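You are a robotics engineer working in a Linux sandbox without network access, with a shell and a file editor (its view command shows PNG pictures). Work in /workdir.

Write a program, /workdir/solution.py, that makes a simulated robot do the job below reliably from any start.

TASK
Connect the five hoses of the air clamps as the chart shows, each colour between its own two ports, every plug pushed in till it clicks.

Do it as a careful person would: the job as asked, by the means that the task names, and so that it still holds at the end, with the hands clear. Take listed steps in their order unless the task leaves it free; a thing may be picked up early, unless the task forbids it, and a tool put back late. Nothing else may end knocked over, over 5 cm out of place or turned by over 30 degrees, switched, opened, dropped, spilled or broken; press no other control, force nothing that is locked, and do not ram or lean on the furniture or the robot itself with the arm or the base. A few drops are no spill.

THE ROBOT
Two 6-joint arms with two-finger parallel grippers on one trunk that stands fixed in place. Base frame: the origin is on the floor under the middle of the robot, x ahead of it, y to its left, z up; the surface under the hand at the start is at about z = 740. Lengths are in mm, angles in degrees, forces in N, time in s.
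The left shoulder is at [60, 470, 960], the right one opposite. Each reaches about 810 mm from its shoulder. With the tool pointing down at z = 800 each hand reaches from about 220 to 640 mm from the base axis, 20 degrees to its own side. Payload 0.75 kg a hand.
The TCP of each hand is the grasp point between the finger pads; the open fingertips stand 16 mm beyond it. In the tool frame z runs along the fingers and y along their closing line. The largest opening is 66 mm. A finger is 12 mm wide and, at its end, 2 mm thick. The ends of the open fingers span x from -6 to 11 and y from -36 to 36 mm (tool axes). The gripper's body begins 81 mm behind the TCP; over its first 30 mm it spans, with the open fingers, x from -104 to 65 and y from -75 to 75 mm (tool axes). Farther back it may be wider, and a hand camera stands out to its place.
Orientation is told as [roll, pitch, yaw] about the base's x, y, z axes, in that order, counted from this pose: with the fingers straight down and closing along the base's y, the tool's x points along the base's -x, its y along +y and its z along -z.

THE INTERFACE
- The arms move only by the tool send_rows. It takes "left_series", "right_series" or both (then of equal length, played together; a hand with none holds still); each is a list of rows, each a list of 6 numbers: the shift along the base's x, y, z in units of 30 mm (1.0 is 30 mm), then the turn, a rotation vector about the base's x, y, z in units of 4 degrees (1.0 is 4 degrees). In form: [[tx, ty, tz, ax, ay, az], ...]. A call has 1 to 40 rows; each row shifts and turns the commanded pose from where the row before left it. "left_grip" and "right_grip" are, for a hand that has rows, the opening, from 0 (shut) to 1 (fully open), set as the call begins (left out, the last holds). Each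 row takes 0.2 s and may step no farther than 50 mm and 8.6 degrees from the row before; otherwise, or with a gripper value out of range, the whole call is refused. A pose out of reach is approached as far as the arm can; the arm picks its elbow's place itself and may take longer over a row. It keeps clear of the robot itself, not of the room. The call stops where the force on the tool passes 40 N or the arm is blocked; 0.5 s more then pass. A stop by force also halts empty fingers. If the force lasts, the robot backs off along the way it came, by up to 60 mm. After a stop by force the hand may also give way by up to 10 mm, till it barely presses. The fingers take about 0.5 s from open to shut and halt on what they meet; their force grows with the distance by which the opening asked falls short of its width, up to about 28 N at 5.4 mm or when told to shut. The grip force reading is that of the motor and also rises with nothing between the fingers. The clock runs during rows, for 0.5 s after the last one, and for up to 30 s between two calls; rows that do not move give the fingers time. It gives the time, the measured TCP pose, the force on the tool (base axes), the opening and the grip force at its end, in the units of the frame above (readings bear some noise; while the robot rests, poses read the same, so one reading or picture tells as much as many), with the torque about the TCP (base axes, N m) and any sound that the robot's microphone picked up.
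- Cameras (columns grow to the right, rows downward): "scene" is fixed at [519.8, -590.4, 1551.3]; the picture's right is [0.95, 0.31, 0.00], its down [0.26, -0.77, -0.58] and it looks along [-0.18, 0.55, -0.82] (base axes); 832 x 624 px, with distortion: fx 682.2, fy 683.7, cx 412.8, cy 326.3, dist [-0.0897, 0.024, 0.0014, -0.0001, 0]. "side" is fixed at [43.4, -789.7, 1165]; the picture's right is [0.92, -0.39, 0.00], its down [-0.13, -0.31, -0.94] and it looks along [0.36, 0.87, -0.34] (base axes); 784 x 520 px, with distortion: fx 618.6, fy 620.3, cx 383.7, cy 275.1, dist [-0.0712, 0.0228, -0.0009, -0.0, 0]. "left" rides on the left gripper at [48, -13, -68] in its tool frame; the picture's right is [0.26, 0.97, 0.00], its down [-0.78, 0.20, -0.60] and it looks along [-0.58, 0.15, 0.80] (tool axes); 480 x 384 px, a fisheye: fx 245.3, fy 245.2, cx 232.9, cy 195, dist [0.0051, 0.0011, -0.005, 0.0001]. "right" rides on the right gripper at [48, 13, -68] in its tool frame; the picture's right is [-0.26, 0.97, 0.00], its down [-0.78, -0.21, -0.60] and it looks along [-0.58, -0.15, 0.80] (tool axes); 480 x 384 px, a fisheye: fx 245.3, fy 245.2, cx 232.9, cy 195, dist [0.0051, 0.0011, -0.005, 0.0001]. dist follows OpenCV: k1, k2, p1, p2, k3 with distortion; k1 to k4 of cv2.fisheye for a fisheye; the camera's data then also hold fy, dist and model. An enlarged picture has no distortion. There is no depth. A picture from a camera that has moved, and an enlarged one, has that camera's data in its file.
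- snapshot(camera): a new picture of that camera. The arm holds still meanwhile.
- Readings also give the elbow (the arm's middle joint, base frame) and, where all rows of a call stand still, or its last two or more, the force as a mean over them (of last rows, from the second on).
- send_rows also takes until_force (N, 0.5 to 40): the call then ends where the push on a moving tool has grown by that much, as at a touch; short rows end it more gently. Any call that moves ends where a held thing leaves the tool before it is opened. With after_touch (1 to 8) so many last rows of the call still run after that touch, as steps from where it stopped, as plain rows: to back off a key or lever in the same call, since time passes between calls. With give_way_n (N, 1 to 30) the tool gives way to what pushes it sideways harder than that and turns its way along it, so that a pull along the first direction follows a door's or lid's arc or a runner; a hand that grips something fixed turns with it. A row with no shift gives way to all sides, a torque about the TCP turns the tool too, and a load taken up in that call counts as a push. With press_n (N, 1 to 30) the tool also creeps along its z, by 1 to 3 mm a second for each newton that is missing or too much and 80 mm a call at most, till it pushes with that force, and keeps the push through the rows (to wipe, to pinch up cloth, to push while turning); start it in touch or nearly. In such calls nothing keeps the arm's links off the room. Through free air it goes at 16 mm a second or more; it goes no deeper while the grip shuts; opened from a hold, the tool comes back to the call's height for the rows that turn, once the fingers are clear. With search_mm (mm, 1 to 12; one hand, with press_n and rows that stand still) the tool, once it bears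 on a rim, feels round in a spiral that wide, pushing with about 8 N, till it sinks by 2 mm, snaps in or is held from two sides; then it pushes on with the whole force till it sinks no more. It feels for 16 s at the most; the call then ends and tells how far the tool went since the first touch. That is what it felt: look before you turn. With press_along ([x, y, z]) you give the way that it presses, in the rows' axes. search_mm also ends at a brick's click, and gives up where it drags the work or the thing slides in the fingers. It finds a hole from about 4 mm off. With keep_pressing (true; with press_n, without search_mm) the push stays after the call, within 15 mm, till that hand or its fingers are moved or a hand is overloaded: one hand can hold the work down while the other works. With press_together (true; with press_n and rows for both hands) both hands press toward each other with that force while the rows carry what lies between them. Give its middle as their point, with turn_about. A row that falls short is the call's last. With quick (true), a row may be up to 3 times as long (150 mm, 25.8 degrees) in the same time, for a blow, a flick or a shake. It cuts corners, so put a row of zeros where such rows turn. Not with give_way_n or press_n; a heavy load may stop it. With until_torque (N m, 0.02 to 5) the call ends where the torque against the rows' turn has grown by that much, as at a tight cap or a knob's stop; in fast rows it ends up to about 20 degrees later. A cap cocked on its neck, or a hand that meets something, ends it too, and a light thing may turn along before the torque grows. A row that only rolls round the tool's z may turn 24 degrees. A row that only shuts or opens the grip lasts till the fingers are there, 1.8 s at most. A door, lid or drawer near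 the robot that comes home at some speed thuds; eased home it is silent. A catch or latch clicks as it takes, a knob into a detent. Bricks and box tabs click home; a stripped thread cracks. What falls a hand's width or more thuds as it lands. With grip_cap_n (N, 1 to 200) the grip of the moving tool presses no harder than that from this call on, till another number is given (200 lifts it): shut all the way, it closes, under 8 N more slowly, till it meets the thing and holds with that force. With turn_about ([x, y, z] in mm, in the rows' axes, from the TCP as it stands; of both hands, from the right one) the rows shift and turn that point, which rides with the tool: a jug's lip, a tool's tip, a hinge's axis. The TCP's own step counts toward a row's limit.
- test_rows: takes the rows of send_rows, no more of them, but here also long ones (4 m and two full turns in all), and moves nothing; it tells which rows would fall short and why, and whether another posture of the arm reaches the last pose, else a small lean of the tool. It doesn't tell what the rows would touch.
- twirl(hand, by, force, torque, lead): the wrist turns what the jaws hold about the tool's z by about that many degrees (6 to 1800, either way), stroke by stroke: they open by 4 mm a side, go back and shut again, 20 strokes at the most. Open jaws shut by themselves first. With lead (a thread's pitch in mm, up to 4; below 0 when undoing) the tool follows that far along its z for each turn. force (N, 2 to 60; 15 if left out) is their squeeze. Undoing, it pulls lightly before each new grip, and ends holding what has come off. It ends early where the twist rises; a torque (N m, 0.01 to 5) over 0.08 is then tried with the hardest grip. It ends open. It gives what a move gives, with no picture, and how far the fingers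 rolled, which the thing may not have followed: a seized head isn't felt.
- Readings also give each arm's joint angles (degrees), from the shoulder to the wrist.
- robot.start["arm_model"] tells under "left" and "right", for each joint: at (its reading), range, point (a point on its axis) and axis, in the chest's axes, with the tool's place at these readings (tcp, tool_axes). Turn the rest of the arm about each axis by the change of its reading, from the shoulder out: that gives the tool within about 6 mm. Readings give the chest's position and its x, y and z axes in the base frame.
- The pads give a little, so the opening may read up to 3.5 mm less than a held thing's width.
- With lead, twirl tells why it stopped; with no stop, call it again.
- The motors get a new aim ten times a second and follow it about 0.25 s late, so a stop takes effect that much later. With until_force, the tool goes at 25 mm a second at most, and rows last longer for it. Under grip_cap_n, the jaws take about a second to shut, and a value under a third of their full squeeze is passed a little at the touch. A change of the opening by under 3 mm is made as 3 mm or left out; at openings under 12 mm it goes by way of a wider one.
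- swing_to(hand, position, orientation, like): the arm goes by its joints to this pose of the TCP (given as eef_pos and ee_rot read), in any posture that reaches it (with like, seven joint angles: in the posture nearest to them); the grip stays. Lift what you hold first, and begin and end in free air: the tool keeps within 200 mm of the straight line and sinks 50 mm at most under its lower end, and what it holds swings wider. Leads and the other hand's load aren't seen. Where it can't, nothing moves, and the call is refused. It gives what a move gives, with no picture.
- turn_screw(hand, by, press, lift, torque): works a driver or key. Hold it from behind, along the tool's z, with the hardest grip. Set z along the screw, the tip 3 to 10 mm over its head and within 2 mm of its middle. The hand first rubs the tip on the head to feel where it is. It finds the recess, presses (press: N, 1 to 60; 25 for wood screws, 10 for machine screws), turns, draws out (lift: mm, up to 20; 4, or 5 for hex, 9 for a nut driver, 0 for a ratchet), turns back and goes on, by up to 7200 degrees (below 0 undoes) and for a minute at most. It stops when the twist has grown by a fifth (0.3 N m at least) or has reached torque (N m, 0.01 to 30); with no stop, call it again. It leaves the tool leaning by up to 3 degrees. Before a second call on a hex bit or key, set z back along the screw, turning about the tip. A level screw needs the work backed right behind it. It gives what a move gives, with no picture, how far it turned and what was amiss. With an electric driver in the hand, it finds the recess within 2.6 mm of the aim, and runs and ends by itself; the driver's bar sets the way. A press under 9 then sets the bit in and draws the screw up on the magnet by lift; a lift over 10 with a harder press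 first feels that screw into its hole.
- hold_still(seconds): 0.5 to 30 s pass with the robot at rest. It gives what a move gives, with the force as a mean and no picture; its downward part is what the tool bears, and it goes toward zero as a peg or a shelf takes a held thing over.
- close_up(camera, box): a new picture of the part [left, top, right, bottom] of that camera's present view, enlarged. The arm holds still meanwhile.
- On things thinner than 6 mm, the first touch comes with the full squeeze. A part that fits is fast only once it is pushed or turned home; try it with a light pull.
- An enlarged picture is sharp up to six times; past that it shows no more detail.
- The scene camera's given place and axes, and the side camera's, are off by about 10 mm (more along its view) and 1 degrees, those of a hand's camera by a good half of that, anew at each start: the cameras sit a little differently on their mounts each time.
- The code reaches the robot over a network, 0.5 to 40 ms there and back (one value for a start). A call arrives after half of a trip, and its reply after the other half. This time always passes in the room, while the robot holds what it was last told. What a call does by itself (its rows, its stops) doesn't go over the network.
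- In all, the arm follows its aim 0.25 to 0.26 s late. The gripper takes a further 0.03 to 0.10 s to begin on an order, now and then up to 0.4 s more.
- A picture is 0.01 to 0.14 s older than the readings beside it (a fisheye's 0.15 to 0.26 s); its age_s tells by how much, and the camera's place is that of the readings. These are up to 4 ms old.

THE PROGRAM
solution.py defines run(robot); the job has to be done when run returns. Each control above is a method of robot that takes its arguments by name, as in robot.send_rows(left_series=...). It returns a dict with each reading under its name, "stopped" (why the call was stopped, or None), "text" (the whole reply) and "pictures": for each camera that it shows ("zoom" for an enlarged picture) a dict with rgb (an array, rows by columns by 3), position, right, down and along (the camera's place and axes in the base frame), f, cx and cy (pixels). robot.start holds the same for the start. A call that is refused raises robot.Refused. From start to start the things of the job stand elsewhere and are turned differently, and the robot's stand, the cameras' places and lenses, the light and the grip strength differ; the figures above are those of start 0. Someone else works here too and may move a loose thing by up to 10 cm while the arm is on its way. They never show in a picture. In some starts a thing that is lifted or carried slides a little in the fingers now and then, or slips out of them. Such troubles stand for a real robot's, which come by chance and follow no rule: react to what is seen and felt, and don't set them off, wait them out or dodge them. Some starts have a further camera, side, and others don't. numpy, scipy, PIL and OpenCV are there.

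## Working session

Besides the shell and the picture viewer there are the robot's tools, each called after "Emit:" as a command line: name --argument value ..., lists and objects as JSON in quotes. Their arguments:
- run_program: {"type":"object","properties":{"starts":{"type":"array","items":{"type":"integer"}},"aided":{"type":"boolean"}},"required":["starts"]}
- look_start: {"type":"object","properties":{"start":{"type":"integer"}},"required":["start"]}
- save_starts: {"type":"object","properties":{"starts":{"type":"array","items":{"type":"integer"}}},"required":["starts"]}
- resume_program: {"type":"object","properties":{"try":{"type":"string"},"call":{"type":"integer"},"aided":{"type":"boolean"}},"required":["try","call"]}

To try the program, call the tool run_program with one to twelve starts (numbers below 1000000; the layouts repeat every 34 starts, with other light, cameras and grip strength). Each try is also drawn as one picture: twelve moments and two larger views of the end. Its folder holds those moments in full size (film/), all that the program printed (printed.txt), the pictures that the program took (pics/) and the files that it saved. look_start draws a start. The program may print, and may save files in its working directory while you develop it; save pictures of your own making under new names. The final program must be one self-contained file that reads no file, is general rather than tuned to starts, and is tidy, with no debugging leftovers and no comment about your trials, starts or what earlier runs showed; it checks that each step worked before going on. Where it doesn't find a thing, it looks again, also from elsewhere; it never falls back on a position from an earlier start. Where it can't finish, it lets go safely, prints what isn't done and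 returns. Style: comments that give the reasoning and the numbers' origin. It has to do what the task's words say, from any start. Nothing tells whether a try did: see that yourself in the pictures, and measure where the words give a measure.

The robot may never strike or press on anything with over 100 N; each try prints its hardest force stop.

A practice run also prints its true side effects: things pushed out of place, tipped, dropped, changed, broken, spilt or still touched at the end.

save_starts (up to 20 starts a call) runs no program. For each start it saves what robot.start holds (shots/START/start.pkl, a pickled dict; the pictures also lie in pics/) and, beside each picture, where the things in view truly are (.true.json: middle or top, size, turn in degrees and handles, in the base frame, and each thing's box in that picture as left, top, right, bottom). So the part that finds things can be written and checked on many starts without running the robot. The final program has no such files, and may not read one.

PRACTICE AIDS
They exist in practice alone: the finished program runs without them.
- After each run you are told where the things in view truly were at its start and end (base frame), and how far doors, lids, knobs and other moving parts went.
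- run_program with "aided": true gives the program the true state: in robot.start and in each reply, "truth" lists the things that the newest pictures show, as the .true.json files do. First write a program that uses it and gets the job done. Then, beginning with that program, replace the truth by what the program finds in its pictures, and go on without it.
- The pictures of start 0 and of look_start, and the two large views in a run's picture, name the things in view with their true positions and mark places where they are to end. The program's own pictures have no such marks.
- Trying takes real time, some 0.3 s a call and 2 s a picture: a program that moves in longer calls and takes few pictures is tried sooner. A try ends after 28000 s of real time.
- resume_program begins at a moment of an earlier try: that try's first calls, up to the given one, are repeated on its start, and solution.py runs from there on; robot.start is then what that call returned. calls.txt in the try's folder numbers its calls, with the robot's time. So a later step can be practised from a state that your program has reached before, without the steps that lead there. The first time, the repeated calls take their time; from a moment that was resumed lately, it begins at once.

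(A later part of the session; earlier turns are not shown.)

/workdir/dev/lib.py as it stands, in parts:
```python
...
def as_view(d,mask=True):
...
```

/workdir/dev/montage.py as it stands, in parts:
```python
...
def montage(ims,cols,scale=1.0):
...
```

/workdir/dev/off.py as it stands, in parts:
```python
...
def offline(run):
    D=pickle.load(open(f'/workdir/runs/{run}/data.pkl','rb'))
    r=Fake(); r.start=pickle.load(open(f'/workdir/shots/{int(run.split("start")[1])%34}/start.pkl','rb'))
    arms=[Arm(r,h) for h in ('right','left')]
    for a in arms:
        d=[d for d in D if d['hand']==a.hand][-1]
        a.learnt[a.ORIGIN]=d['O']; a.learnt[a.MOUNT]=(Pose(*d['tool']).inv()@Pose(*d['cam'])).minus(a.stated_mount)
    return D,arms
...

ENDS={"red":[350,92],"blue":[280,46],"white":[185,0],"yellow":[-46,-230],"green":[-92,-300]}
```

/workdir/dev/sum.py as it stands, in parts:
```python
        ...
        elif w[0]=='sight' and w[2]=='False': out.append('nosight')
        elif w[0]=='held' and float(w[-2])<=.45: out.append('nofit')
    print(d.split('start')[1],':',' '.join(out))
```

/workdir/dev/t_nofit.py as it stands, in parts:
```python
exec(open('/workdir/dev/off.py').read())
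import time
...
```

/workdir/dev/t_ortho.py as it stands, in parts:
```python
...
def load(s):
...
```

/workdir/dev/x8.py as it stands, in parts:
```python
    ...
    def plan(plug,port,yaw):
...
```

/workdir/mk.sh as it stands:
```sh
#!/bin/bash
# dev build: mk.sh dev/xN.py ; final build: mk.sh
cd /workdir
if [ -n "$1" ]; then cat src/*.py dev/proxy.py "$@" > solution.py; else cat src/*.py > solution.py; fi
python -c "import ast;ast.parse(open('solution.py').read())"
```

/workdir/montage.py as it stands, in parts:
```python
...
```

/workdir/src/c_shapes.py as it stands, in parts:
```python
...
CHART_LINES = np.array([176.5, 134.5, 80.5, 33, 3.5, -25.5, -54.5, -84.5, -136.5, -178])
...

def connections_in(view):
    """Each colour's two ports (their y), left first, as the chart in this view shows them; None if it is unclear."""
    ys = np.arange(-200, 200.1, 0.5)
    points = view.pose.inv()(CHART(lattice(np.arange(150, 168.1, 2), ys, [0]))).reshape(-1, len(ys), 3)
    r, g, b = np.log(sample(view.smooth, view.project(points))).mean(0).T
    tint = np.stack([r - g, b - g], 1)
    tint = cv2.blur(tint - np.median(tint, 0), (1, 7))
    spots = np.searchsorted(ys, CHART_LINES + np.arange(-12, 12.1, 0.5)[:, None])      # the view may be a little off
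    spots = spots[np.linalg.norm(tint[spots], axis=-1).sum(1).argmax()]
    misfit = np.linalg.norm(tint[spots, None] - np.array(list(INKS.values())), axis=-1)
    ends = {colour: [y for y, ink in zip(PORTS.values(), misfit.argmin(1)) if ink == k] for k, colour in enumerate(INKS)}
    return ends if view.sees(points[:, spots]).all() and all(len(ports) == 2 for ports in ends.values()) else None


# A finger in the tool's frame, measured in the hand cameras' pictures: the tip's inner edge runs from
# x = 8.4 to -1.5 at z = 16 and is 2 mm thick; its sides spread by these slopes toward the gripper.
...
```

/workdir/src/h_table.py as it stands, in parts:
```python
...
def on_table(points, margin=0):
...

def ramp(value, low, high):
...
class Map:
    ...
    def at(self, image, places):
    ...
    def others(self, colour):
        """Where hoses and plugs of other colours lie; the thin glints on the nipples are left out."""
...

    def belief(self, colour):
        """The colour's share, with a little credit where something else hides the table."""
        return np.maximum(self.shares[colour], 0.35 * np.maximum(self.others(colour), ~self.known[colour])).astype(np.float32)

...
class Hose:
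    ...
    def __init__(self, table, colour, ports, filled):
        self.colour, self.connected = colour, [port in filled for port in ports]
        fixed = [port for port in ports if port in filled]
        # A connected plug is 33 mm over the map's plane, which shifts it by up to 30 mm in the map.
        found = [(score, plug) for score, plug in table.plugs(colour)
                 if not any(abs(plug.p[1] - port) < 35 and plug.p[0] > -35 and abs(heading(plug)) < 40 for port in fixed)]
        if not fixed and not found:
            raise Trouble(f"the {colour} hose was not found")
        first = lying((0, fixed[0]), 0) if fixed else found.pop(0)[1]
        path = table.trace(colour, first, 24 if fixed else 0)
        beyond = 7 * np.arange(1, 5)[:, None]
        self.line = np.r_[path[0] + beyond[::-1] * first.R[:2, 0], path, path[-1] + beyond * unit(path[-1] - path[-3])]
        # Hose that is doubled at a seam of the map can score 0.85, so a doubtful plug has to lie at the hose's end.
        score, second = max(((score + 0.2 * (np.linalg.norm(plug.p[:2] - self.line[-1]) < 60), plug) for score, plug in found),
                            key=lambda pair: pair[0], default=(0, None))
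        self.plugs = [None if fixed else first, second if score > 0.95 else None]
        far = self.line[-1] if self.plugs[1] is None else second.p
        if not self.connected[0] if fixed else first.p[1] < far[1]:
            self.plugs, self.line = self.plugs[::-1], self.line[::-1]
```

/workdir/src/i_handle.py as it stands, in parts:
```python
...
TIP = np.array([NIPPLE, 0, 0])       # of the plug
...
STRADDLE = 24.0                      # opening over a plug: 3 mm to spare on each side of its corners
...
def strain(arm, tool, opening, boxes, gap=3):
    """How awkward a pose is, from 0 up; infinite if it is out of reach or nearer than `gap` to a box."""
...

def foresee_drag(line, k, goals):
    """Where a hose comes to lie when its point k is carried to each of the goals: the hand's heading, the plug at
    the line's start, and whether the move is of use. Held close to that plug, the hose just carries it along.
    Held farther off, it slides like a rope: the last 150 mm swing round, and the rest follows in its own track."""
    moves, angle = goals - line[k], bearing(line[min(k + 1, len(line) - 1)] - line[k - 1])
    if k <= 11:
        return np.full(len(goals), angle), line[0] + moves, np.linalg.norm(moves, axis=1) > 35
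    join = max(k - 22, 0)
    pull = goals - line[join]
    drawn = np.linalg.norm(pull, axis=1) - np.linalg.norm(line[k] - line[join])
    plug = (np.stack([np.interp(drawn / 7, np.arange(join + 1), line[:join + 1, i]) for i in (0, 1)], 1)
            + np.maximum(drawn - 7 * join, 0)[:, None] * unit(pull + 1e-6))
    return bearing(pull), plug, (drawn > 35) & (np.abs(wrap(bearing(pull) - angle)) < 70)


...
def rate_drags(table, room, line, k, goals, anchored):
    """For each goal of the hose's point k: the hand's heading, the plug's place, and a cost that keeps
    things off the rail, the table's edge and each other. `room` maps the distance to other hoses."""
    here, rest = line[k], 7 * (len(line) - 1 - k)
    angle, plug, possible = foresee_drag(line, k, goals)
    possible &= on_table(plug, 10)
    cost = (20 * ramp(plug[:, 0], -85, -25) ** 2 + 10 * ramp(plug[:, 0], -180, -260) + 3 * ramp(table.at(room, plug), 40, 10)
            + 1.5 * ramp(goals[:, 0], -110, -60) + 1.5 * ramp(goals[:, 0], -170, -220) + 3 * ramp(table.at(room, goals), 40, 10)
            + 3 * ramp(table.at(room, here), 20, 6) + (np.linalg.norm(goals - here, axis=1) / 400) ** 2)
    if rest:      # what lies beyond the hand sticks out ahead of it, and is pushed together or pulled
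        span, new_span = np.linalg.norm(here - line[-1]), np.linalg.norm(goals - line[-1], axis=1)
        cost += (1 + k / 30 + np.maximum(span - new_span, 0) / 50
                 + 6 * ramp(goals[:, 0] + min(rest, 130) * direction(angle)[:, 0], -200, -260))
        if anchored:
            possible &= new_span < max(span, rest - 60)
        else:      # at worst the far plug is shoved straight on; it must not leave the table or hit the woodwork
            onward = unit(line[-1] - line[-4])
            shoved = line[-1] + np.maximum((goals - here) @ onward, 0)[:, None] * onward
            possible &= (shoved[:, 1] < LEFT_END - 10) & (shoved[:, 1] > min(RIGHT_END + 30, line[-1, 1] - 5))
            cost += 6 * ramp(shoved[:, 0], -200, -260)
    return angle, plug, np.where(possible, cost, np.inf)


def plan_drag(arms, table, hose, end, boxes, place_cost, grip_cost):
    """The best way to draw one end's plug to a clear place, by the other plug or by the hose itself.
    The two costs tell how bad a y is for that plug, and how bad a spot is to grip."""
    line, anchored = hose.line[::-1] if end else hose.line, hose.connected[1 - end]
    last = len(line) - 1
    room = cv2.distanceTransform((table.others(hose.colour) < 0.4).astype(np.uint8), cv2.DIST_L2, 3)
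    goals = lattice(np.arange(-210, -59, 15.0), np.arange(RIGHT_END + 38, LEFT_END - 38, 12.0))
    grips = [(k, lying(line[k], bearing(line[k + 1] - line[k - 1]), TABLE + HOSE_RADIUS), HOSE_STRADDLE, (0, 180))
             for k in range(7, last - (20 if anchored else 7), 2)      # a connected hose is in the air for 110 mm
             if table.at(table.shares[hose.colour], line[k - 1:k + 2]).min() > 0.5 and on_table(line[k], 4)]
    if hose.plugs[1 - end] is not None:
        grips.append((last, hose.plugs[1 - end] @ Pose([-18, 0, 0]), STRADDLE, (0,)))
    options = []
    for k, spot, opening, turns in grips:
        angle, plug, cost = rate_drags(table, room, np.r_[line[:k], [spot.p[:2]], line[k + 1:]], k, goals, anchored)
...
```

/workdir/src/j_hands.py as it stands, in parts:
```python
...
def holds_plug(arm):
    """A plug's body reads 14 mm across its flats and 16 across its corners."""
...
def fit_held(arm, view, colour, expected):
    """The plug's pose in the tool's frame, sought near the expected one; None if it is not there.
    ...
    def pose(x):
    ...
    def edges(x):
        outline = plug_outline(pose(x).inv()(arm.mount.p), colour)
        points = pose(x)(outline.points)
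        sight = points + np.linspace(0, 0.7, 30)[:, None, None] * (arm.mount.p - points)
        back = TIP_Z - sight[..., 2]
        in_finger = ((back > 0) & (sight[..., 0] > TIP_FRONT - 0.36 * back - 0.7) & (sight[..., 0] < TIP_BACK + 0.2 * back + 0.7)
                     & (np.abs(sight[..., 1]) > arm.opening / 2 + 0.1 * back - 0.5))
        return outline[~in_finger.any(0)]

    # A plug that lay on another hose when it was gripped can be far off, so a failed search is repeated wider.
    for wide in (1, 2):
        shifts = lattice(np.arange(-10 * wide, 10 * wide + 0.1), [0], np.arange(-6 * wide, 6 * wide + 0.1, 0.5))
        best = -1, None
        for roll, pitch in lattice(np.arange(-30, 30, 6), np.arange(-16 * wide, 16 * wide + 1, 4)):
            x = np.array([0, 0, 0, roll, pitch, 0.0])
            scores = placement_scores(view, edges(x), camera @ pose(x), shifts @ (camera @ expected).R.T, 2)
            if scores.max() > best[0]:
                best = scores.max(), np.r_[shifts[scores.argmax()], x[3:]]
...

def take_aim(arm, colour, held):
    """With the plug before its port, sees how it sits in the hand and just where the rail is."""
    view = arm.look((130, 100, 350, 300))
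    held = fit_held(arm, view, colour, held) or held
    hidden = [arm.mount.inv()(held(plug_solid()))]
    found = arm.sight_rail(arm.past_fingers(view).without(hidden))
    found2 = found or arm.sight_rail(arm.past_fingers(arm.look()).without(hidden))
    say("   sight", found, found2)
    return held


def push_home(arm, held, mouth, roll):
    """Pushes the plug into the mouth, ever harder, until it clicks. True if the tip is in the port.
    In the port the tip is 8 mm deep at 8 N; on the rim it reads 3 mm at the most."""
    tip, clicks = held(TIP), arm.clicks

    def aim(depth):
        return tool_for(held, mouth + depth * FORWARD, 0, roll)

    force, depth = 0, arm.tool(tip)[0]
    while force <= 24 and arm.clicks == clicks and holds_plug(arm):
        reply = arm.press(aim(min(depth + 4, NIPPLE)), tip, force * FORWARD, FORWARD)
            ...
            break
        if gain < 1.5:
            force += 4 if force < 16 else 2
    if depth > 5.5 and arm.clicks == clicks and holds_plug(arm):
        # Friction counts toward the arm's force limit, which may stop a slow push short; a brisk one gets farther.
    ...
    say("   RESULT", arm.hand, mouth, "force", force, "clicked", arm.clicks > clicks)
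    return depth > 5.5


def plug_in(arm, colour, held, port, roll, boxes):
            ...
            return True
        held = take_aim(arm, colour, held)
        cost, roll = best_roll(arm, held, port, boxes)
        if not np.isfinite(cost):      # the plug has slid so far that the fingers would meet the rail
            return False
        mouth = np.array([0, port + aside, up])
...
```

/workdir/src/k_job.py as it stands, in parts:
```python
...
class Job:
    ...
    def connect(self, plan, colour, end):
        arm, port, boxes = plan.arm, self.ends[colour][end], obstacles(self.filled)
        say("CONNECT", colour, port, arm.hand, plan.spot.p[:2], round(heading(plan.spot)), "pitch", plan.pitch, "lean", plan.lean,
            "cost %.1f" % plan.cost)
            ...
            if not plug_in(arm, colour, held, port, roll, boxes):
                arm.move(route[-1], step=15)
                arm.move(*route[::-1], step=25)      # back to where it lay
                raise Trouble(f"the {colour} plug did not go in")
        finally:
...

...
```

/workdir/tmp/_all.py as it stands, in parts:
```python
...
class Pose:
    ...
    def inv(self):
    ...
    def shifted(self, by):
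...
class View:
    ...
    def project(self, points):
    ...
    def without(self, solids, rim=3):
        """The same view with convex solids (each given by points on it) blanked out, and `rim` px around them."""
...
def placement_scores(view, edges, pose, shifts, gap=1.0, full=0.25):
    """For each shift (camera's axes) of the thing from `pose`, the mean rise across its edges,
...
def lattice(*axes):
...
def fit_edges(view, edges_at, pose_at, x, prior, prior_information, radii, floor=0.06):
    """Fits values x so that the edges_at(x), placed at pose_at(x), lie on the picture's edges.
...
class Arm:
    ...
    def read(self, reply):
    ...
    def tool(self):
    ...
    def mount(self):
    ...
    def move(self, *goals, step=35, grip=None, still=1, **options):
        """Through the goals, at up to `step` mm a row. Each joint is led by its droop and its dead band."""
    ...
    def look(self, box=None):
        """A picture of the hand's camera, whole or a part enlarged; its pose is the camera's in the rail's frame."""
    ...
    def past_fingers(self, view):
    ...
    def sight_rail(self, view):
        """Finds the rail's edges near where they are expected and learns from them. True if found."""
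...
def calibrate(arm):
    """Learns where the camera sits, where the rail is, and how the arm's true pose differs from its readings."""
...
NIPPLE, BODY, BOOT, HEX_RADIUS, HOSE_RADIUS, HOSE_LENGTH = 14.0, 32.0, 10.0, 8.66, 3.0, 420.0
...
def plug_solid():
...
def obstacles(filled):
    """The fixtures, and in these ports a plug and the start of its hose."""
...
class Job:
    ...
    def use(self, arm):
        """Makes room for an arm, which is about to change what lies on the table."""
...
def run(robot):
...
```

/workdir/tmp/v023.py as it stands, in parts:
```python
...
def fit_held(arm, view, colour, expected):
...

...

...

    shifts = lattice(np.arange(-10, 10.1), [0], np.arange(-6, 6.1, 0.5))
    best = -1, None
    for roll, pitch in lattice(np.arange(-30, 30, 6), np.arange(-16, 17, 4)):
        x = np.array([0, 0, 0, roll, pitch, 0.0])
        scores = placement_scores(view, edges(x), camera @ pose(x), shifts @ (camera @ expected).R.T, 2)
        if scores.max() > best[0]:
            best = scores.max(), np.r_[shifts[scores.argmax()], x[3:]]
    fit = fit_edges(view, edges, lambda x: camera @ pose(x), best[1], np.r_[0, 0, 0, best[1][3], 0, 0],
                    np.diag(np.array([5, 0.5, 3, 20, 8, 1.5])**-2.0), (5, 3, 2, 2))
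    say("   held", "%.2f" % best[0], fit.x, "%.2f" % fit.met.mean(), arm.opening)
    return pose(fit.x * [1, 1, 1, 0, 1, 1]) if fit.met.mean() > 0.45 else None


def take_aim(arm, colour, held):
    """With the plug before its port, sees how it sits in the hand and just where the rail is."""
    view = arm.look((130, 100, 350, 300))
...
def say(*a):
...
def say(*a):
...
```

View /workdir/tmp/a.png

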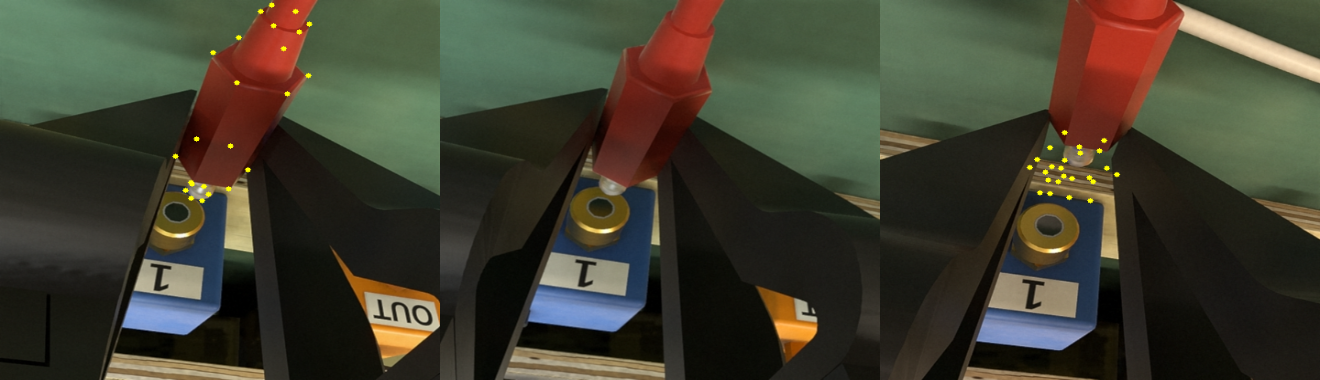

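```bash
cd /workdir && python - <<'E'
s=open('src/j_hands.py').read()
old=s[s.index("    # A plug that lay on another hose when"):s.index("def take_aim")]
new='''    shifts = lattice(np.arange(-10, 10.1), [0], np.arange(-6, 6.1, 0.5))
    best = -1, None
    for roll, pitch in lattice(np.arange(-30, 30, 6), np.arange(-16, 17, 4)):
        x = np.array([0, 0, 0, roll, pitch, 0.0])
        scores = placement_scores(view, edges(x), camera @ pose(x), shifts @ (camera @ expected).R.T, 2)
        if scores.max() > best[0]:
            best = scores.max(), np.r_[shifts[scores.argmax()], x[3:]]
    fit = fit_edges(view, edges, lambda x: camera @ pose(x), best[1], np.r_[0, 0, 0, best[1][3], 0, 0],
                    np.diag(np.array([5, 0.5, 3, 20, 8, 1.5])**-2.0), (5, 3, 2, 2))
    say("   held", "%.2f" % best[0], fit.x, "%.2f" % fit.met.mean(), arm.opening)
    # A true fit meets half of the edges or more. The farther from the expected pose, the more proof is asked.
    return pose(fit.x * [1, 1, 1, 0, 1, 1]) if fit.met.mean() > 0.35 + 0.02 * np.linalg.norm(fit.x[:3]) else None


'''
s=s.replace(old,new)
old=s[s.index("def take_aim"):s.index("def push_home")]
s=s.replace(old,'''def take_aim(arm, colour, held):
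    """With the plug before its port, sees just where the rail is and how the plug sits in the hand (None if askew)."""
    view = arm.look((130, 100, 350, 300))
    held = fit_held(arm, view, colour, held)
    if held is not None:
        hidden = [arm.mount.inv()(held(plug_solid()))]
        if not arm.sight_rail(arm.past_fingers(view).without(hidden)):
            found = arm.sight_rail(arm.past_fingers(arm.look()).without(hidden))
            say("   sight False", found)
    return held


''')
s=s.replace('''    In the port the tip is 8 mm deep at 8 N; on the rim it reads 3 mm at the most."""
    tip, clicks = held(TIP), arm.clicks
''','''    In the port the tip is 8 mm deep at 8 N; on the rim it reads 3 mm at the most, and if it reads
    deeper than the nipple is long, it has gone past the barrel or slid in the fingers."""
    tip, clicks, too_deep = held(TIP), arm.clicks, NIPPLE + 4
''')
s=s.replace("while force <= 24 and arm.clicks == clicks and holds_plug(arm):","while force <= 24 and depth < too_deep and arm.clicks == clicks and holds_plug(arm):")
s=s.replace("    if depth > 5.5 and arm.clicks == clicks and holds_plug(arm):","    if 5.5 < depth < too_deep and arm.clicks == clicks and holds_plug(arm):")
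s=s.replace("    return depth > 5.5\n","    return arm.clicks > clicks or 5.5 < depth < too_deep\n")
s=s.replace('''        held = take_aim(arm, colour, held)
        cost, roll''','''        held = take_aim(arm, colour, held)
        if held is None:
            return False
        cost, roll''')
open('src/j_hands.py','w').write(s)

s=open('src/h_table.py').read()
s=s.replace('''    def belief(self, colour):''','''    def room(self, colour):
        """The distance to the nearest hose or plug of another colour."""
        return cv2.distanceTransform((self.others(colour) < 0.4).astype(np.uint8), cv2.DIST_L2, 3)

    def belief(self, colour):''')
open('src/h_table.py','w').write(s)

s=open('src/i_handle.py').read()
s=s.replace('''def foresee_drag(''','''def lying_cost(table, room, places):
    """How bad these places are for a plug: by the rail, at the table's edge, or with no room for the fingers."""
    x = places[:, 0]
    return 20 * ramp(x, -85, -25) ** 2 + 10 * ramp(x, -180, -260) + 3 * ramp(table.at(room, places), 40, 10)


def clear_shift(arm, table, colour, tool, boxes):
    """The short shift of the tool that lays a plug down best."""
    shifts = lattice(np.arange(-60, 61, 10), np.arange(-40, 41, 10), [0])
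    costs = lying_cost(table, table.room(colour), tool.p + shifts) + np.linalg.norm(shifts, axis=1) / 100
    return next((shift for shift in shifts[np.argsort(costs)]
                 if on_table(tool.p + shift, 30) and np.isfinite(strain(arm, tool.shifted(shift), STRADDLE, boxes))), np.zeros(3))


def foresee_drag(''')
old=s[s.index("    cost = (20 * ramp(plug"):s.index("    if rest:")]
s=s.replace(old,'''    cost = (lying_cost(table, room, plug) + 3 * ramp(table.at(room, here), 20, 6) + 3 * ramp(table.at(room, goals), 40, 10)
            + 1.5 * ramp(goals[:, 0], -110, -60) + 1.5 * ramp(goals[:, 0], -170, -220)
            + (np.linalg.norm(goals - here, axis=1) / 400) ** 2)
''')
s=s.replace('''    last = len(line) - 1
    room = cv2.distanceTransform((table.others(hose.colour) < 0.4).astype(np.uint8), cv2.DIST_L2, 3)
''','''    last, room = len(line) - 1, table.room(hose.colour)
''').replace(''' and each other. `room` maps the distance to other hoses."""''',''' and each other."""''')
open('src/i_handle.py','w').write(s)

s=open('src/k_job.py').read()
s=s.replace("        arm, port, boxes = plan.arm, self.ends[colour][end], obstacles(self.filled)\n","        arm, port, boxes, table = plan.arm, self.ends[colour][end], obstacles(self.filled), self.table\n")
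s=s.replace('''                arm.move(route[-1], step=15)
                arm.move(*route[::-1], step=25)      # back to where it lay
''','''                # A plug that lay on another hose sits askew in the fingers, so it goes back to a clear place.
                shift = clear_shift(arm, table, colour, route[0], boxes)
                arm.move(route[-1], step=15)
                arm.move(*route[:1:-1], route[1].shifted(shift), route[0].shifted(shift), step=25)
''')
open('src/k_job.py','w').write(s)
E
python - <<'E'
import json,glob,numpy as np
out=[]
for s in range(34):
    for f in glob.glob(f'/workdir/shots/{s}/**/*scene*.true.json',recursive=True)[:1]:
        t=json.load(open(f)); t=t if isinstance(t,list) else t.get('things',t)
        c=[x for x in t if x['name']=='hose chart']
        if c:
            c=c[0]; dx=(c['centre'][0]-643+25)%50-25; dy=(c['centre'][1]+35+25)%50-25
            if abs(dx)+abs(dy)>.9: out.append((s,round(dx),round(dy)))
print(out, c.keys())
E
grep -h CHART runs/023_start*/dev.txt | sort | uniq -c
```

```text
[(20, 0, -1), (23, -2, 11), (27, 1, -5), (28, -1, -6)] dict_keys(['name', 'centre', 'size', 'yaw', 'tilt', 'foot_top_z', 'box'])
     12 CHART {'red': [350, 92], 'blue': [280, 46], 'white': [185, 0], 'yellow': [-46, -230], 'green': [-92, -300]}
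```

```bash
cd /workdir && python - <<'E'
s=open('src/c_shapes.py').read()
s=s.replace("ys = np.arange(-200, 200.1, 0.5)","ys = np.arange(-205, 205.1, 0.5)").replace("np.arange(-12, 12.1, 0.5)[:, None])      # the view may be a little off","np.arange(-25, 25.1, 0.5)[:, None])      # the chart may stand a little aside")
open('src/c_shapes.py','w').write(s)
E
./mk.sh; cat > dev/t_chart2.py <<'E'
exec(open('/workdir/dev/off.py').read())
import glob,inspect
src=open('/workdir/solution.py').read(); f=src[src.index('def connections_in'):src.index('# A finger in the tool')]
exec(f.replace("    misfit =","    sc=np.linalg.norm(tint[np.searchsorted(ys, CHART_LINES + np.arange(-25, 25.1, 0.5)[:, None])], axis=-1).sum(1); k=sc.argmax(); INFO[:]=[ys[spots[0]]-CHART_LINES[0], round(sc[np.abs(np.arange(len(sc))-k)>20].max()/sc[k],2)]\n    misfit ="))
INFO=[]; out=[]
for r in sorted(glob.glob('runs/02[23]_start*')):
    D=pickle.load(open(r+'/data.pkl','rb'))
    d=[d for d in D if d['line']==0][-1]
    e=connections_in(as_view(d)); out.append((r.split('start')[1],e==ENDS,float(INFO[0]),float(INFO[1])))
print(out)
E
python dev/t_chart2.py; ./mk.sh dev/x9.py
```

```text
[('13', True, 1.5, 0.18000000715255737), ('16', True, -2.5, 0.38999998569488525), ('3', True, 3.5, 0.33000001311302185), ('5', True, 6.0, 0.3799999952316284), ('6', True, 4.5, 0.4099999964237213), ('9', True, 2.0, 0.23999999463558197), ('17', True, -5.0, 0.4399999976158142), ('18', True, 2.0, 0.23999999463558197), ('19', True, 2.0, 0.23000000417232513), ('20', True, -3.0, 0.38999998569488525), ('22', True, 1.5, 0.2199999988079071), ('23', True, 9.5, 0.41999998688697815), ('24', True, 4.0, 0.3799999952316284), ('25', True, 2.0, 0.25), ('26', True, 2.5, 0.2800000011920929), ('28', True, -2.0, 0.36000001430511475), ('29',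 True, 5.5, 0.38999998569488525), ('30', True, 7.0, 0.4000000059604645)]
```

```bash
cd /workdir && sed -i 's/        if not self.connected\[0\] if fixed else first.p\[1\] < far\[1\]:/        if self.connected[1] or (not fixed and first.p[1] < far[1]):/' src/h_table.py && tail -3 src/h_table.py && sed -i "s/elif w\[0\]=='held' and float(w\[-2\])<=.45: out.append('nofit')/elif w[0]=='held' and float(w[-2])<=.5: out.append('fit'+w[-2])/" dev/sum.py && ./mk.sh dev/x9.py
```

```text
        far = self.line[-1] if self.plugs[1] is None else second.p
        if self.connected[1] or (not fixed and first.p[1] < far[1]):
            self.plugs, self.line = self.plugs[::-1], self.line[::-1]
```

Emit:
run_program --starts '[18,20,23,31,32,33]'

```text
start 18: the program ran to its end; ended at 825 s after 574 calls; force stops 3, the hardest at 40 N; side effects: none; picture: runs/024_start18/film.png
truly, at the start (base frame, mm): green air hose middle [382.0, -130.0, 744.0]; green hose plug middle [343.0, 103.0, 747.0], turned 110.0 degrees; green hose plug middle [424.0, -362.0, 747.0], turned 143.0 degrees; red air hose middle [430.0, 222.0, 744.0]; red hose plug middle [453.0, 457.0, 747.0], turned -16.0 degrees; red hose plug middle [408.0, -13.0, 747.0], turned 2.0 degrees; yellow air hose middle [518.0, -43.0, 744.0]; yellow hose plug middle [538.0, 192.0, 747.0], turned 150.0 degrees; yellow hose plug middle [497.0, -278.0, 747.0], turned 148.0 degrees; blue air hose middle [427.0, 14.0, 744.0]; blue hose plug middle [447.0, 249.0, 747.0], turned 47.0 degrees; blue hose plug middle [416.0, -221.0, 747.0], turned 112.0 degrees; white air hose middle [475.0, -37.0, 744.0]; white hose plug middle [494.0, 199.0, 747.0], turned -51.0 degrees; white hose plug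 middle [455.0, -272.0, 747.0], turned 16.0 degrees; hose chart middle [743.0, 15.0, 963.0], turned -90.0 degrees
truly, at the end (base frame, mm): green air hose middle [423.0, -180.0, 762.0]; green hose plug middle [540.0, -77.0, 779.0], turned 12.0 degrees; green hose plug middle [540.0, -285.0, 780.0], turned -122.0 degrees; red air hose middle [429.0, 236.0, 766.0]; red hose plug middle [540.0, 365.0, 780.0], turned 83.0 degrees; red hose plug middle [539.0, 107.0, 780.0], turned -111.0 degrees; yellow air hose middle [422.0, -124.0, 760.0]; yellow hose plug middle [540.0, -31.0, 780.0], turned 86.0 degrees; yellow hose plug middle [540.0, -215.0, 780.0], turned -179.0 degrees; blue air hose middle [426.0, 176.0, 764.0]; blue hose plug middle [540.0, 295.0, 779.0], turned -69.0 degrees; blue hose plug middle [540.0, 61.0, 780.0], turned 90.0 degrees; white air hose middle [421.0, 110.0, 760.0]; white hose plug middle [540.0, 200.0, 780.0], turned 88.0 degrees; white hose plug middle [540.0, 15.0, 780.0], turned -87.0 degrees; wooden riser middle [385.0, -590.0, 746.0], turned -90.0 degrees
Looking again: the red plug did not go in.
All five hoses are connected.
maps 18 real 787

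start 20: the program ran to its end; ended at 836 s after 565 calls; force stops 1, the hardest at 40 N; side effects: none; picture: runs/024_start20/film.png
truly, at the start (base frame, mm): green air hose middle [299.0, -169.0, 744.0]; green hose plug middle [286.0, 66.0, 747.0], turned 77.0 degrees; green hose plug middle [314.0, -405.0, 747.0], turned 85.0 degrees; red air hose middle [336.0, 63.0, 746.0]; red hose plug middle [370.0, 296.0, 748.0], turned -7.0 degrees; red hose plug middle [269.0, -162.0, 748.0], turned 159.0 degrees; yellow air hose middle [423.0, -154.0, 744.0]; yellow hose plug middle [457.0, 78.0, 747.0], turned -3.0 degrees; yellow hose plug middle [427.0, -389.0, 747.0], turned 152.0 degrees; blue air hose middle [372.0, 5.0, 744.0]; blue hose plug middle [419.0, 236.0, 747.0], turned 12.0 degrees; blue hose plug middle [318.0, -224.0, 747.0], turned -3.0 degrees; white air hose middle [480.0, 41.0, 744.0]; white hose plug middle [475.0, 277.0, 747.0], turned 35.0 degrees; white hose plug middle [485.0, -195.0, 747.0], turned 62.0 degrees; hose chart middle [693.0, -36.0, 963.0], turned -89.0 degrees
truly, at the end (base frame, mm): green air hose middle [373.0, -231.0, 764.0]; green hose plug middle [490.0, -127.0, 780.0], turned 76.0 degrees; green hose plug middle [490.0, -335.0, 780.0], turned 90.0 degrees; red air hose middle [379.0, 186.0, 769.0]; red hose plug middle [490.0, 315.0, 780.0], turned -90.0 degrees; red hose plug middle [490.0, 57.0, 780.0], turned -90.0 degrees; yellow air hose middle [371.0, -173.0, 760.0]; yellow hose plug middle [490.0, -81.0, 780.0], turned 19.0 degrees; yellow hose plug middle [490.0, -265.0, 780.0], turned 92.0 degrees; blue air hose middle [376.0, 127.0, 763.0]; blue hose plug middle [489.0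, 245.0, 780.0], turned -19.0 degrees; blue hose plug middle [490.0, 11.0, 780.0], turned -92.0 degrees; white air hose middle [371.0, 59.0, 760.0]; white hose plug middle [490.0, 150.0, 780.0], turned 45.0 degrees; white hose plug middle [490.0, -35.0, 780.0], turned -91.0 degrees; wooden riser middle [335.0, -640.0, 746.0], turned -90.0 degrees
Looking again: the red plug did not go in.
All five hoses are connected.
maps 20 real 806

start 23: the program ran to its end; ended at 724 s after 495 calls; force stops 0; side effects: none; picture: runs/024_start23/film.png
truly, at the start (base frame, mm): green air hose middle [320.0, -180.0, 744.0]; green hose plug middle [308.0, 56.0, 747.0], turned 0.0 degrees; green hose plug middle [332.0, -416.0, 747.0], turned -5.0 degrees; red air hose middle [348.0, 47.0, 746.0]; red hose plug middle [333.0, 281.0, 747.0], turned 149.0 degrees; red hose plug middle [403.0, -181.0, 753.0], turned -3.0 degrees; yellow air hose middle [409.0, -149.0, 744.0]; yellow hose plug middle [430.0, 85.0, 747.0], turned 52.0 degrees; yellow hose plug middle [420.0, -384.0, 747.0], turned 127.0 degrees; blue air hose middle [360.0, -30.0, 744.0]; blue hose plug middle [379.0, 205.0, 747.0], turned 68.0 degrees; blue hose plug middle [341.0, -266.0, 747.0], turned -8.0 degrees; white air hose middle [464.0, 65.0, 744.0]; white hose plug middle [471.0, 301.0, 747.0], turned -48.0 degrees; white hose plug middle [457.0, -171.0, 747.0], turned 19.0 degrees; hose chart middle [691.0, -24.0, 963.0], turned -90.0 degrees
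truly, at the end (base frame, mm): green air hose middle [373.0, -231.0, 764.0]; green hose plug middle [490.0, -127.0, 780.0], turned -84.0 degrees; green hose plug middle [490.0, -335.0, 780.0], turned 84.0 degrees; red air hose middle [380.0, 186.0, 766.0]; red hose plug middle [490.0, 315.0, 780.0], turned 86.0 degrees; red hose plug middle [490.0, 57.0, 780.0], turned 114.0 degrees; yellow air hose middle [371.0, -173.0, 760.0]; yellow hose plug middle [490.0, -81.0, 780.0], turned 36.0 degrees; yellow hose plug middle [490.0, -265.0, 780.0], turned -124.0 degrees; blue air hose middle [376.0, 127.0, 763.0]; blue hose plug middle [490.0, 245.0, 780.0], turned 86.0 degrees; blue hose plug middle [490.0, 11.0, 780.0], turned -91.0 degrees; white air hose middle [370.0, 57.0, 761.0]; white hose plug middle [489.0, 150.0, 780.0], turned -27.0 degrees; white hose plug middle [490.0, -35.0, 780.0], turned 68.0 degrees; wooden riser middle [335.0, -640.0, 746.0], turned -90.0 degrees
All five hoses are connected.
maps 17 real 640

start 31: the program ran to its end; ended at 47 s after 26 calls; force stops 0; side effects: none; picture: runs/024_start31/film.png
truly, at the start (base frame, mm): green air hose middle [355.0, -219.0, 747.0]; green hose plug middle [308.0, 11.0, 747.0], turned -171.0 degrees; green hose plug middle [435.0, -440.0, 747.0], turned 24.0 degrees; red air hose middle [303.0, -48.0, 744.0]; red hose plug middle [279.0, 187.0, 747.0], turned 67.0 degrees; red hose plug middle [317.0, -283.0, 747.0], turned 40.0 degrees; yellow air hose middle [365.0, -157.0, 744.0]; yellow hose plug middle [389.0, 78.0, 747.0], turned 141.0 degrees; yellow hose plug middle [336.0, -391.0, 747.0], turned 117.0 degrees; blue air hose middle [463.0, 82.0, 744.0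]; blue hose plug middle [441.0, 317.0, 747.0], turned 13.0 degrees; blue hose plug middle [488.0, -153.0, 747.0], turned 88.0 degrees; white air hose middle [457.0, -66.0, 746.0]; white hose plug middle [504.0, 164.0, 748.0], turned -106.0 degrees; white hose plug middle [435.0, -301.0, 747.0], turned 32.0 degrees; hose chart middle [693.0, -85.0, 963.0], turned -90.0 degrees
truly, at the end (base frame, mm): green air hose middle [355.0, -219.0, 747.0]; green hose plug middle [308.0, 11.0, 747.0], turned -171.0 degrees; green hose plug middle [435.0, -440.0, 747.0], turned 24.0 degrees; red air hose middle [303.0, -48.0, 744.0]; red hose plug middle [279.0, 187.0, 747.0], turned 67.0 degrees; red hose plug middle [317.0, -283.0, 747.0], turned 40.0 degrees; yellow air hose middle [365.0, -157.0, 744.0]; yellow hose plug middle [389.0, 78.0, 747.0], turned 141.0 degrees; yellow hose plug middle [336.0, -391.0, 747.0], turned 117.0 degrees; blue air hose middle [463.0, 82.0, 744.0]; blue hose plug middle [441.0, 317.0, 747.0], turned 13.0 degrees; blue hose plug middle [488.0, -153.0, 747.0], turned 88.0 degrees; white air hose middle [457.0, -66.0, 746.0]; white hose plug middle [504.0, 164.0, 748.0], turned -106.0 degrees; white hose plug middle [435.0, -301.0, 747.0], turned 32.0 degrees; wooden riser middle [335.0, -690.0, 746.0], turned -90.0 degrees
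Stopped: the left hand's camera did not find the rail.
Not done: no plug is known to be home in left PULL, left PUSH, OUT, valve 1, valve 2, IN, valve 3, valve 4, right PUSH, right PULL.
maps 0 real 33

start 32: the program ran to its end; ended at 794 s after 546 calls; force stops 3, the hardest at 40 N; side effects: none; picture: runs/024_start32/film.png
truly, at the start (base frame, mm): green air hose middle [388.0, -163.0, 744.0]; green hose plug middle [365.0, 72.0, 747.0], turned 114.0 degrees; green hose plug middle [407.0, -398.0, 747.0], turned 97.0 degrees; red air hose middle [379.0, 77.0, 744.0]; red hose plug middle [355.0, 312.0, 747.0], turned -6.0 degrees; red hose plug middle [402.0, -158.0, 747.0], turned -180.0 degrees; yellow air hose middle [466.0, -114.0, 744.0]; yellow hose plug middle [446.0, 121.0, 747.0], turned 82.0 degrees; yellow hose plug middle [497.0, -348.0, 747.0], turned 109.0 degrees; blue air hose middle [438.0, -7.0, 744.0]; blue hose plug middle [417.0, 228.0, 747.0], turned 57.0 degrees; blue hose plug middle [459.0, -242.0, 747.0], turned 41.0 degrees; white air hose middle [512.0, 66.0, 744.0]; white hose plug middle [520.0, 302.0, 747.0], turned -55.0 degrees; white hose plug middle [504.0, -170.0, 747.0], turned 19.0 degrees; hose chart middle [743.0, 15.0, 963.0], turned -90.0 degrees
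truly, at the end (base frame, mm): green air hose middle [422.0, -180.0, 764.0]; green hose plug middle [540.0, -77.0, 780.0], turned -6.0 degrees; green hose plug middle [539.0, -285.0, 780.0], turned -62.0 degrees; red air hose middle [430.0, 236.0, 765.0]; red hose plug middle [539.0, 365.0, 780.0], turned 85.0 degrees; red hose plug middle [540.0, 107.0, 780.0], turned -135.0 degrees; yellow air hose middle [420.0, -123.0, 760.0]; yellow hose plug middle [539.0, -31.0, 780.0], turned 86.0 degrees; yellow hose plug middle [539.0, -215.0, 780.0], turned -104.0 degrees; blue air hose middle [426.0, 176.0, 762.0]; blue hose plug middle [540.0, 295.0, 780.0], turned -48.0 degrees; blue hose plug middle [540.0, 61.0, 779.0], turned 92.0 degrees; white air hose middle [421.0, 101.0, 759.0]; white hose plug middle [540.0, 200.0, 780.0], turned -46.0 degrees; white hose plug middle [539.0, 14.0, 780.0], turned -89.0 degrees; wooden riser middle [385.0, -590.0, 746.0], turned -90.0 degrees
All five hoses are connected.
maps 18 real 723

start 33: the program ran to its end; ended at 709 s after 495 calls; force stops 0; side effects: none; picture: runs/024_start33/film.png
truly, at the start (base frame, mm): green air hose middle [303.0, -32.0, 744.0]; green hose plug middle [285.0, 204.0, 747.0], turned -43.0 degrees; green hose plug middle [320.0, -267.0, 747.0], turned 25.0 degrees; red air hose middle [330.0, 198.0, 744.0]; red hose plug middle [318.0, 433.0, 747.0], turned -33.0 degrees; red hose plug middle [342.0, -38.0, 747.0], turned -86.0 degrees; yellow air hose middle [406.0, -38.0, 744.0]; yellow hose plug middle [381.0, 196.0, 747.0], turned 40.0 degrees; yellow hose plug middle [431.0, -273.0, 747.0], turned 75.0 degrees; blue air hose middle [425.0, 151.0,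 745.0]; blue hose plug middle [451.0, 385.0, 747.0], turned 101.0 degrees; blue hose plug middle [381.0, -80.0, 748.0], turned -107.0 degrees; white air hose middle [461.0, -22.0, 744.0]; white hose plug middle [445.0, 214.0, 747.0], turned -180.0 degrees; white hose plug middle [476.0, -257.0, 747.0], turned 26.0 degrees; hose chart middle [693.0, 15.0, 963.0], turned -90.0 degrees
truly, at the end (base frame, mm): green air hose middle [373.0, -181.0, 763.0]; green hose plug middle [489.0, -77.0, 780.0], turned 82.0 degrees; green hose plug middle [490.0, -285.0, 779.0], turned -124.0 degrees; red air hose middle [380.0, 236.0, 767.0]; red hose plug middle [490.0, 365.0, 780.0], turned 86.0 degrees; red hose plug middle [490.0, 107.0, 780.0], turned 106.0 degrees; yellow air hose middle [371.0, -122.0, 760.0]; yellow hose plug middle [490.0, -31.0, 780.0], turned 86.0 degrees; yellow hose plug middle [490.0, -215.0, 780.0], turned -117.0 degrees; blue air hose middle [376.0, 179.0, 764.0]; blue hose plug middle [490.0, 295.0, 780.0], turned 84.0 degrees; blue hose plug middle [489.0, 61.0, 780.0], turned -91.0 degrees; white air hose middle [371.0, 110.0, 760.0]; white hose plug middle [489.0, 200.0, 780.0], turned 88.0 degrees; white hose plug middle [490.0, 15.0, 780.0], turned -95.0 degrees; wooden riser middle [335.0, -590.0, 746.0], turned -90.0 degrees
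All five hoses are connected.
maps 16 real 630
```

```bash
cd /workdir && tail -14 runs/024_start31/calls.txt | cut -c1-110; ls runs/024_start31/pics | grep png | tr '\n' ' '; python - <<'E'
import glob,cv2,sys
sys.path.insert(0,'dev')
from montage import montage
F=sorted(glob.glob('runs/024_start31/pics/*.png'))[-5:]+['runs/024_start31/pics/000_left.png']
cv2.imwrite('tmp/a.png',montage([cv2.resize(cv2.imread(f),(440,380)) for f in F if cv2.imread(f) is not None],3))
E
```

```text
13 27.0 s send_rows
14 27.1 s snapshot
15 29.2 s send_rows
16 33.4 s send_rows
17 33.4 s close_up
18 33.6 s snapshot
19 36.0 s send_rows
20 36.0 s snapshot
21 38.6 s send_rows
22 38.6 s snapshot
23 41.2 s send_rows
24 41.2 s snapshot
25 42.4 s send_rows
26 46.5 s send_rows
000_left.png 000_right.png 000_scene.png 000_side.png 004_zoom.png 005_right.png 007_right.png 010_right.png 013_right.png 016_right.png 018_right.png 022_zoom.png 023_left.png 026_left.png 028_left.png 031_left.png 
```

View /workdir/tmp/a.png

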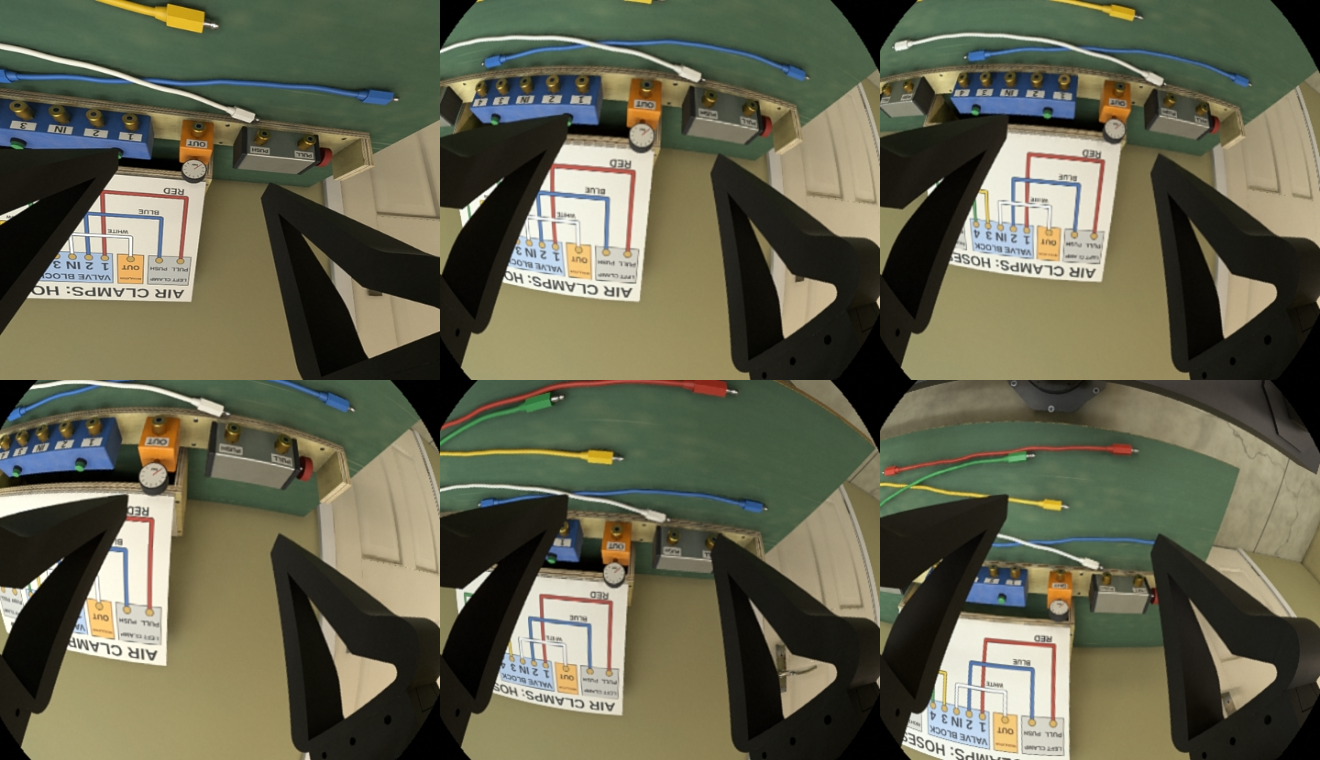

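```bash
cd /workdir && grep -n "def load\|def as_view" -A7 dev/lib.py | head -24; sed -n '/^class View/,/def project/p' src/b_vision.py | head -30; cat runs/024_start31/pics/023_left.json | tr -d ' \n' | cut -c1-400
```

```text
24:def as_view(d,mask=True):
25-    v=View(d['pic']); v.pose=Pose(*d['cam']); v.tool=Pose(*d['tool']); v.mount=v.tool.inv()@v.pose; v.hand=d['hand']
26-    return v.without([v.mount.inv()(s) for s in finger_solids(d['opening'])]) if mask else v
27-def quick_ortho(V,step=1.5,z=TABLE+4,x=(50,-310),y=(580,-640)):
28-    xs=np.arange(x[0],x[1],-step); ys=np.arange(y[0],y[1],-step)
29-    P=np.stack(np.broadcast_arrays(xs[:,None],ys[None,:],z),-1); out=np.zeros(P.shape,'u1'); best=np.full(P.shape[:2],1e9)
30-    for v in V:
31-        c=v.pose.inv()(P); d=np.linalg.norm(c,axis=-1); ok=v.sees(c)&(d<best); out[ok]=sample(v.rgb,v.project(c))[ok]; best[ok]=d[ok]
class View:
    """A picture with its lens. Points and rays are in the camera's axes (right, down, along)."""

    def __init__(self, picture):
        self.rgb = picture["rgb"]
        self.f = np.array([picture["f"], picture.get("fy", picture["f"])])
        self.centre = np.array([picture["cx"], picture["cy"]])
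        self.fisheye = np.array(picture["dist"]) if picture.get("model") == "fisheye" else None
        self.stated = Pose(picture["position"], nearest_rotation(
            np.stack([picture["right"], picture["down"], picture["along"]], 1)))
        self.size = np.array(self.rgb.shape[1::-1])
        # The 10 keeps the grain of dark parts from counting as contrast.
        self.smooth = cv2.GaussianBlur(self.rgb.astype(np.float32), (0, 0), 0.7) + 10
        self.open = np.zeros(self.rgb.shape[:2], np.uint8)
        self.open[2:-3, 2:-3] = 1
        if self.fisheye is not None:      # the lens's circle ends at about 62 degrees
            rows, columns = np.indices(self.open.shape)
            self.open &= np.hypot(columns - self.centre[0], rows - self.centre[1]) < 1.04 * self.f[0]

    def project(self, points):
{"position":[239.7,75.7,976.0],"right":[-0.1985,0.9665,-0.1628],"down":[0.2414,0.2092,0.9477],"along":[0.95,0.1487,-0.2749],"f":245.3,"cx":232.9,"cy":195.0,"fy":245.2,"dist":[0.0051,0.0011,-0.005,0.0001],"model":"fisheye","age_s":0.234}
```

```bash
cd /workdir && ./mk.sh && cat > dev/replay.py <<'E'
exec(open('/workdir/dev/off.py').read())
import glob,json
class Replay:
    Refused=RuntimeError
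    def __init__(s,run):
        s.start=pickle.load(open(f'/workdir/shots/{int(run.split("start")[1])%34}/start.pkl','rb'))
        s.rows=iter([l[2] for l in pickle.load(open(f'/workdir/runs/{run}/log.pkl','rb'))])
        s.pics=iter([f for f in sorted(glob.glob(f'/workdir/runs/{run}/pics/*.png')) if '/000_' not in f])
    def send_rows(s,**k): return next(s.rows)
    def pic(s):
        f=next(s.pics); d=json.load(open(f[:-4]+'.json')); d['rgb']=cv2.imread(f)[...,::-1].copy(); return d
    def snapshot(s,camera): return {'pictures':{camera:s.pic()}}
    def close_up(s,camera,box): return {'pictures':{'zoom':s.pic()}}
E
cat > dev/t_31.py <<'E'
exec(open('/workdir/dev/replay.py').read())
_f=find_valve_block
def find_valve_block(v,c):
    o=_f(v,c); print(' block',o); return o
_fe=fit_edges; ims=[]
def fit_edges(view,ef,pf,*a):
    fit=_fe(view,ef,pf,*a); e=ef(fit.x)
    if (e.tag=='label').any():
        print('  fit',a[0].round(1),fit.x.round(1),'met',fit.met[e.tag!='foot'].sum(),'label %.2f of %d'%(fit.met[e.tag=='label'].mean(),(e.tag=='label').sum()))
        im=cv2.resize(np.ascontiguousarray(view.rgb[...,::-1]),None,fx=2,fy=2,interpolation=cv2.INTER_CUBIC)
        for p,m in zip(view.project(pf(fit.x)(e.points)),fit.met): cv2.circle(im,tuple(int(2*x+.5) for x in p),1,(0,255,0) if m else (0,0,255),-1)
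        ims.append(im[40:360,:700])
    else: print('  mount',fit.x.round(1),fit.met.mean().round(2))
    return fit
r=Replay('024_start31'); job=Job(r)
try:
    for arm in job.arms:
        print(arm.hand); job.use(arm); calibrate(arm); print(arm.learnt.round(1))
except Exception as e: print(repr(e))
cv2.imwrite('tmp/a.png',montage(ims[-4:],2))
E
python dev/t_31.py
```

```text
right
  mount [-4.8 -0.6  5.   0.4  0.2 -0.2] 0.76
 block [520. -90. 780.]
  fit [ 9.7 -5.6 -0.7  1.3  0.1 -0.8] [13.6 -4.8 -0.1  1.4  0.7 -0.9] met 156 label 1.00 of 156
  fit [ 1.8  0.2  2.8  0.   0.  -0. ] [ 1.6 -0.3  1.6  0.3 -0.5 -0.3] met 127 label 0.97 of 101
  fit [ 0.4  1.   0.   0.  -0.  -0. ] [ 0.1 -0.9 -0.3  0.1 -0.2  0.3] met 154 label 1.00 of 106
  fit [-0.5  2.7  0.   0.   0.  -0. ] [-0.8  1.3  0.   0.3 -0.1  0.2] met 82 label 1.00 of 52
  fit [ 0.  0.  0.  0. -0. -0.] [-0.2 -0.1 -0.1  0.1 -0.1 -0. ] met 81 label 1.00 of 52
  fit [ 0.  0.  0.  0.  0. -0.] [-0.3  0.1 -0.2  0.2  0.1 -0.1] met 33 label 1.00 of 33
[ -0.6  -0.6   0.1   1.6  -0.8  -0.1   0.    0.2   0.4   0.1   0.2   0.   -4.5  -0.5   5.3   0.5  -0.2  -0.2 505.5 -84.4 781.4]
left
  mount [-3.   6.1 -3.6 -0.4 -0.1 -0.3] 0.95
 block [ 532. -114.  780.]
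  fit [ 18.3 -17.8  14.6  -1.3   0.    0.8] [ 17.4 -17.1  10.6  -2.4  -0.7   0.7] met 31 label 0.34 of 92
 block [ 520. -102.  780.]
 block [ 556. -166.  780.]
  fit [27.4 -2.2 -4.6  6.3 -1.  -4. ] [ 36.1  -2.  -11.9   6.3  -1.1  -3.9] met 32 label 0.41 of 78
 block None
Trouble("the left hand's camera did not find the rail")
```

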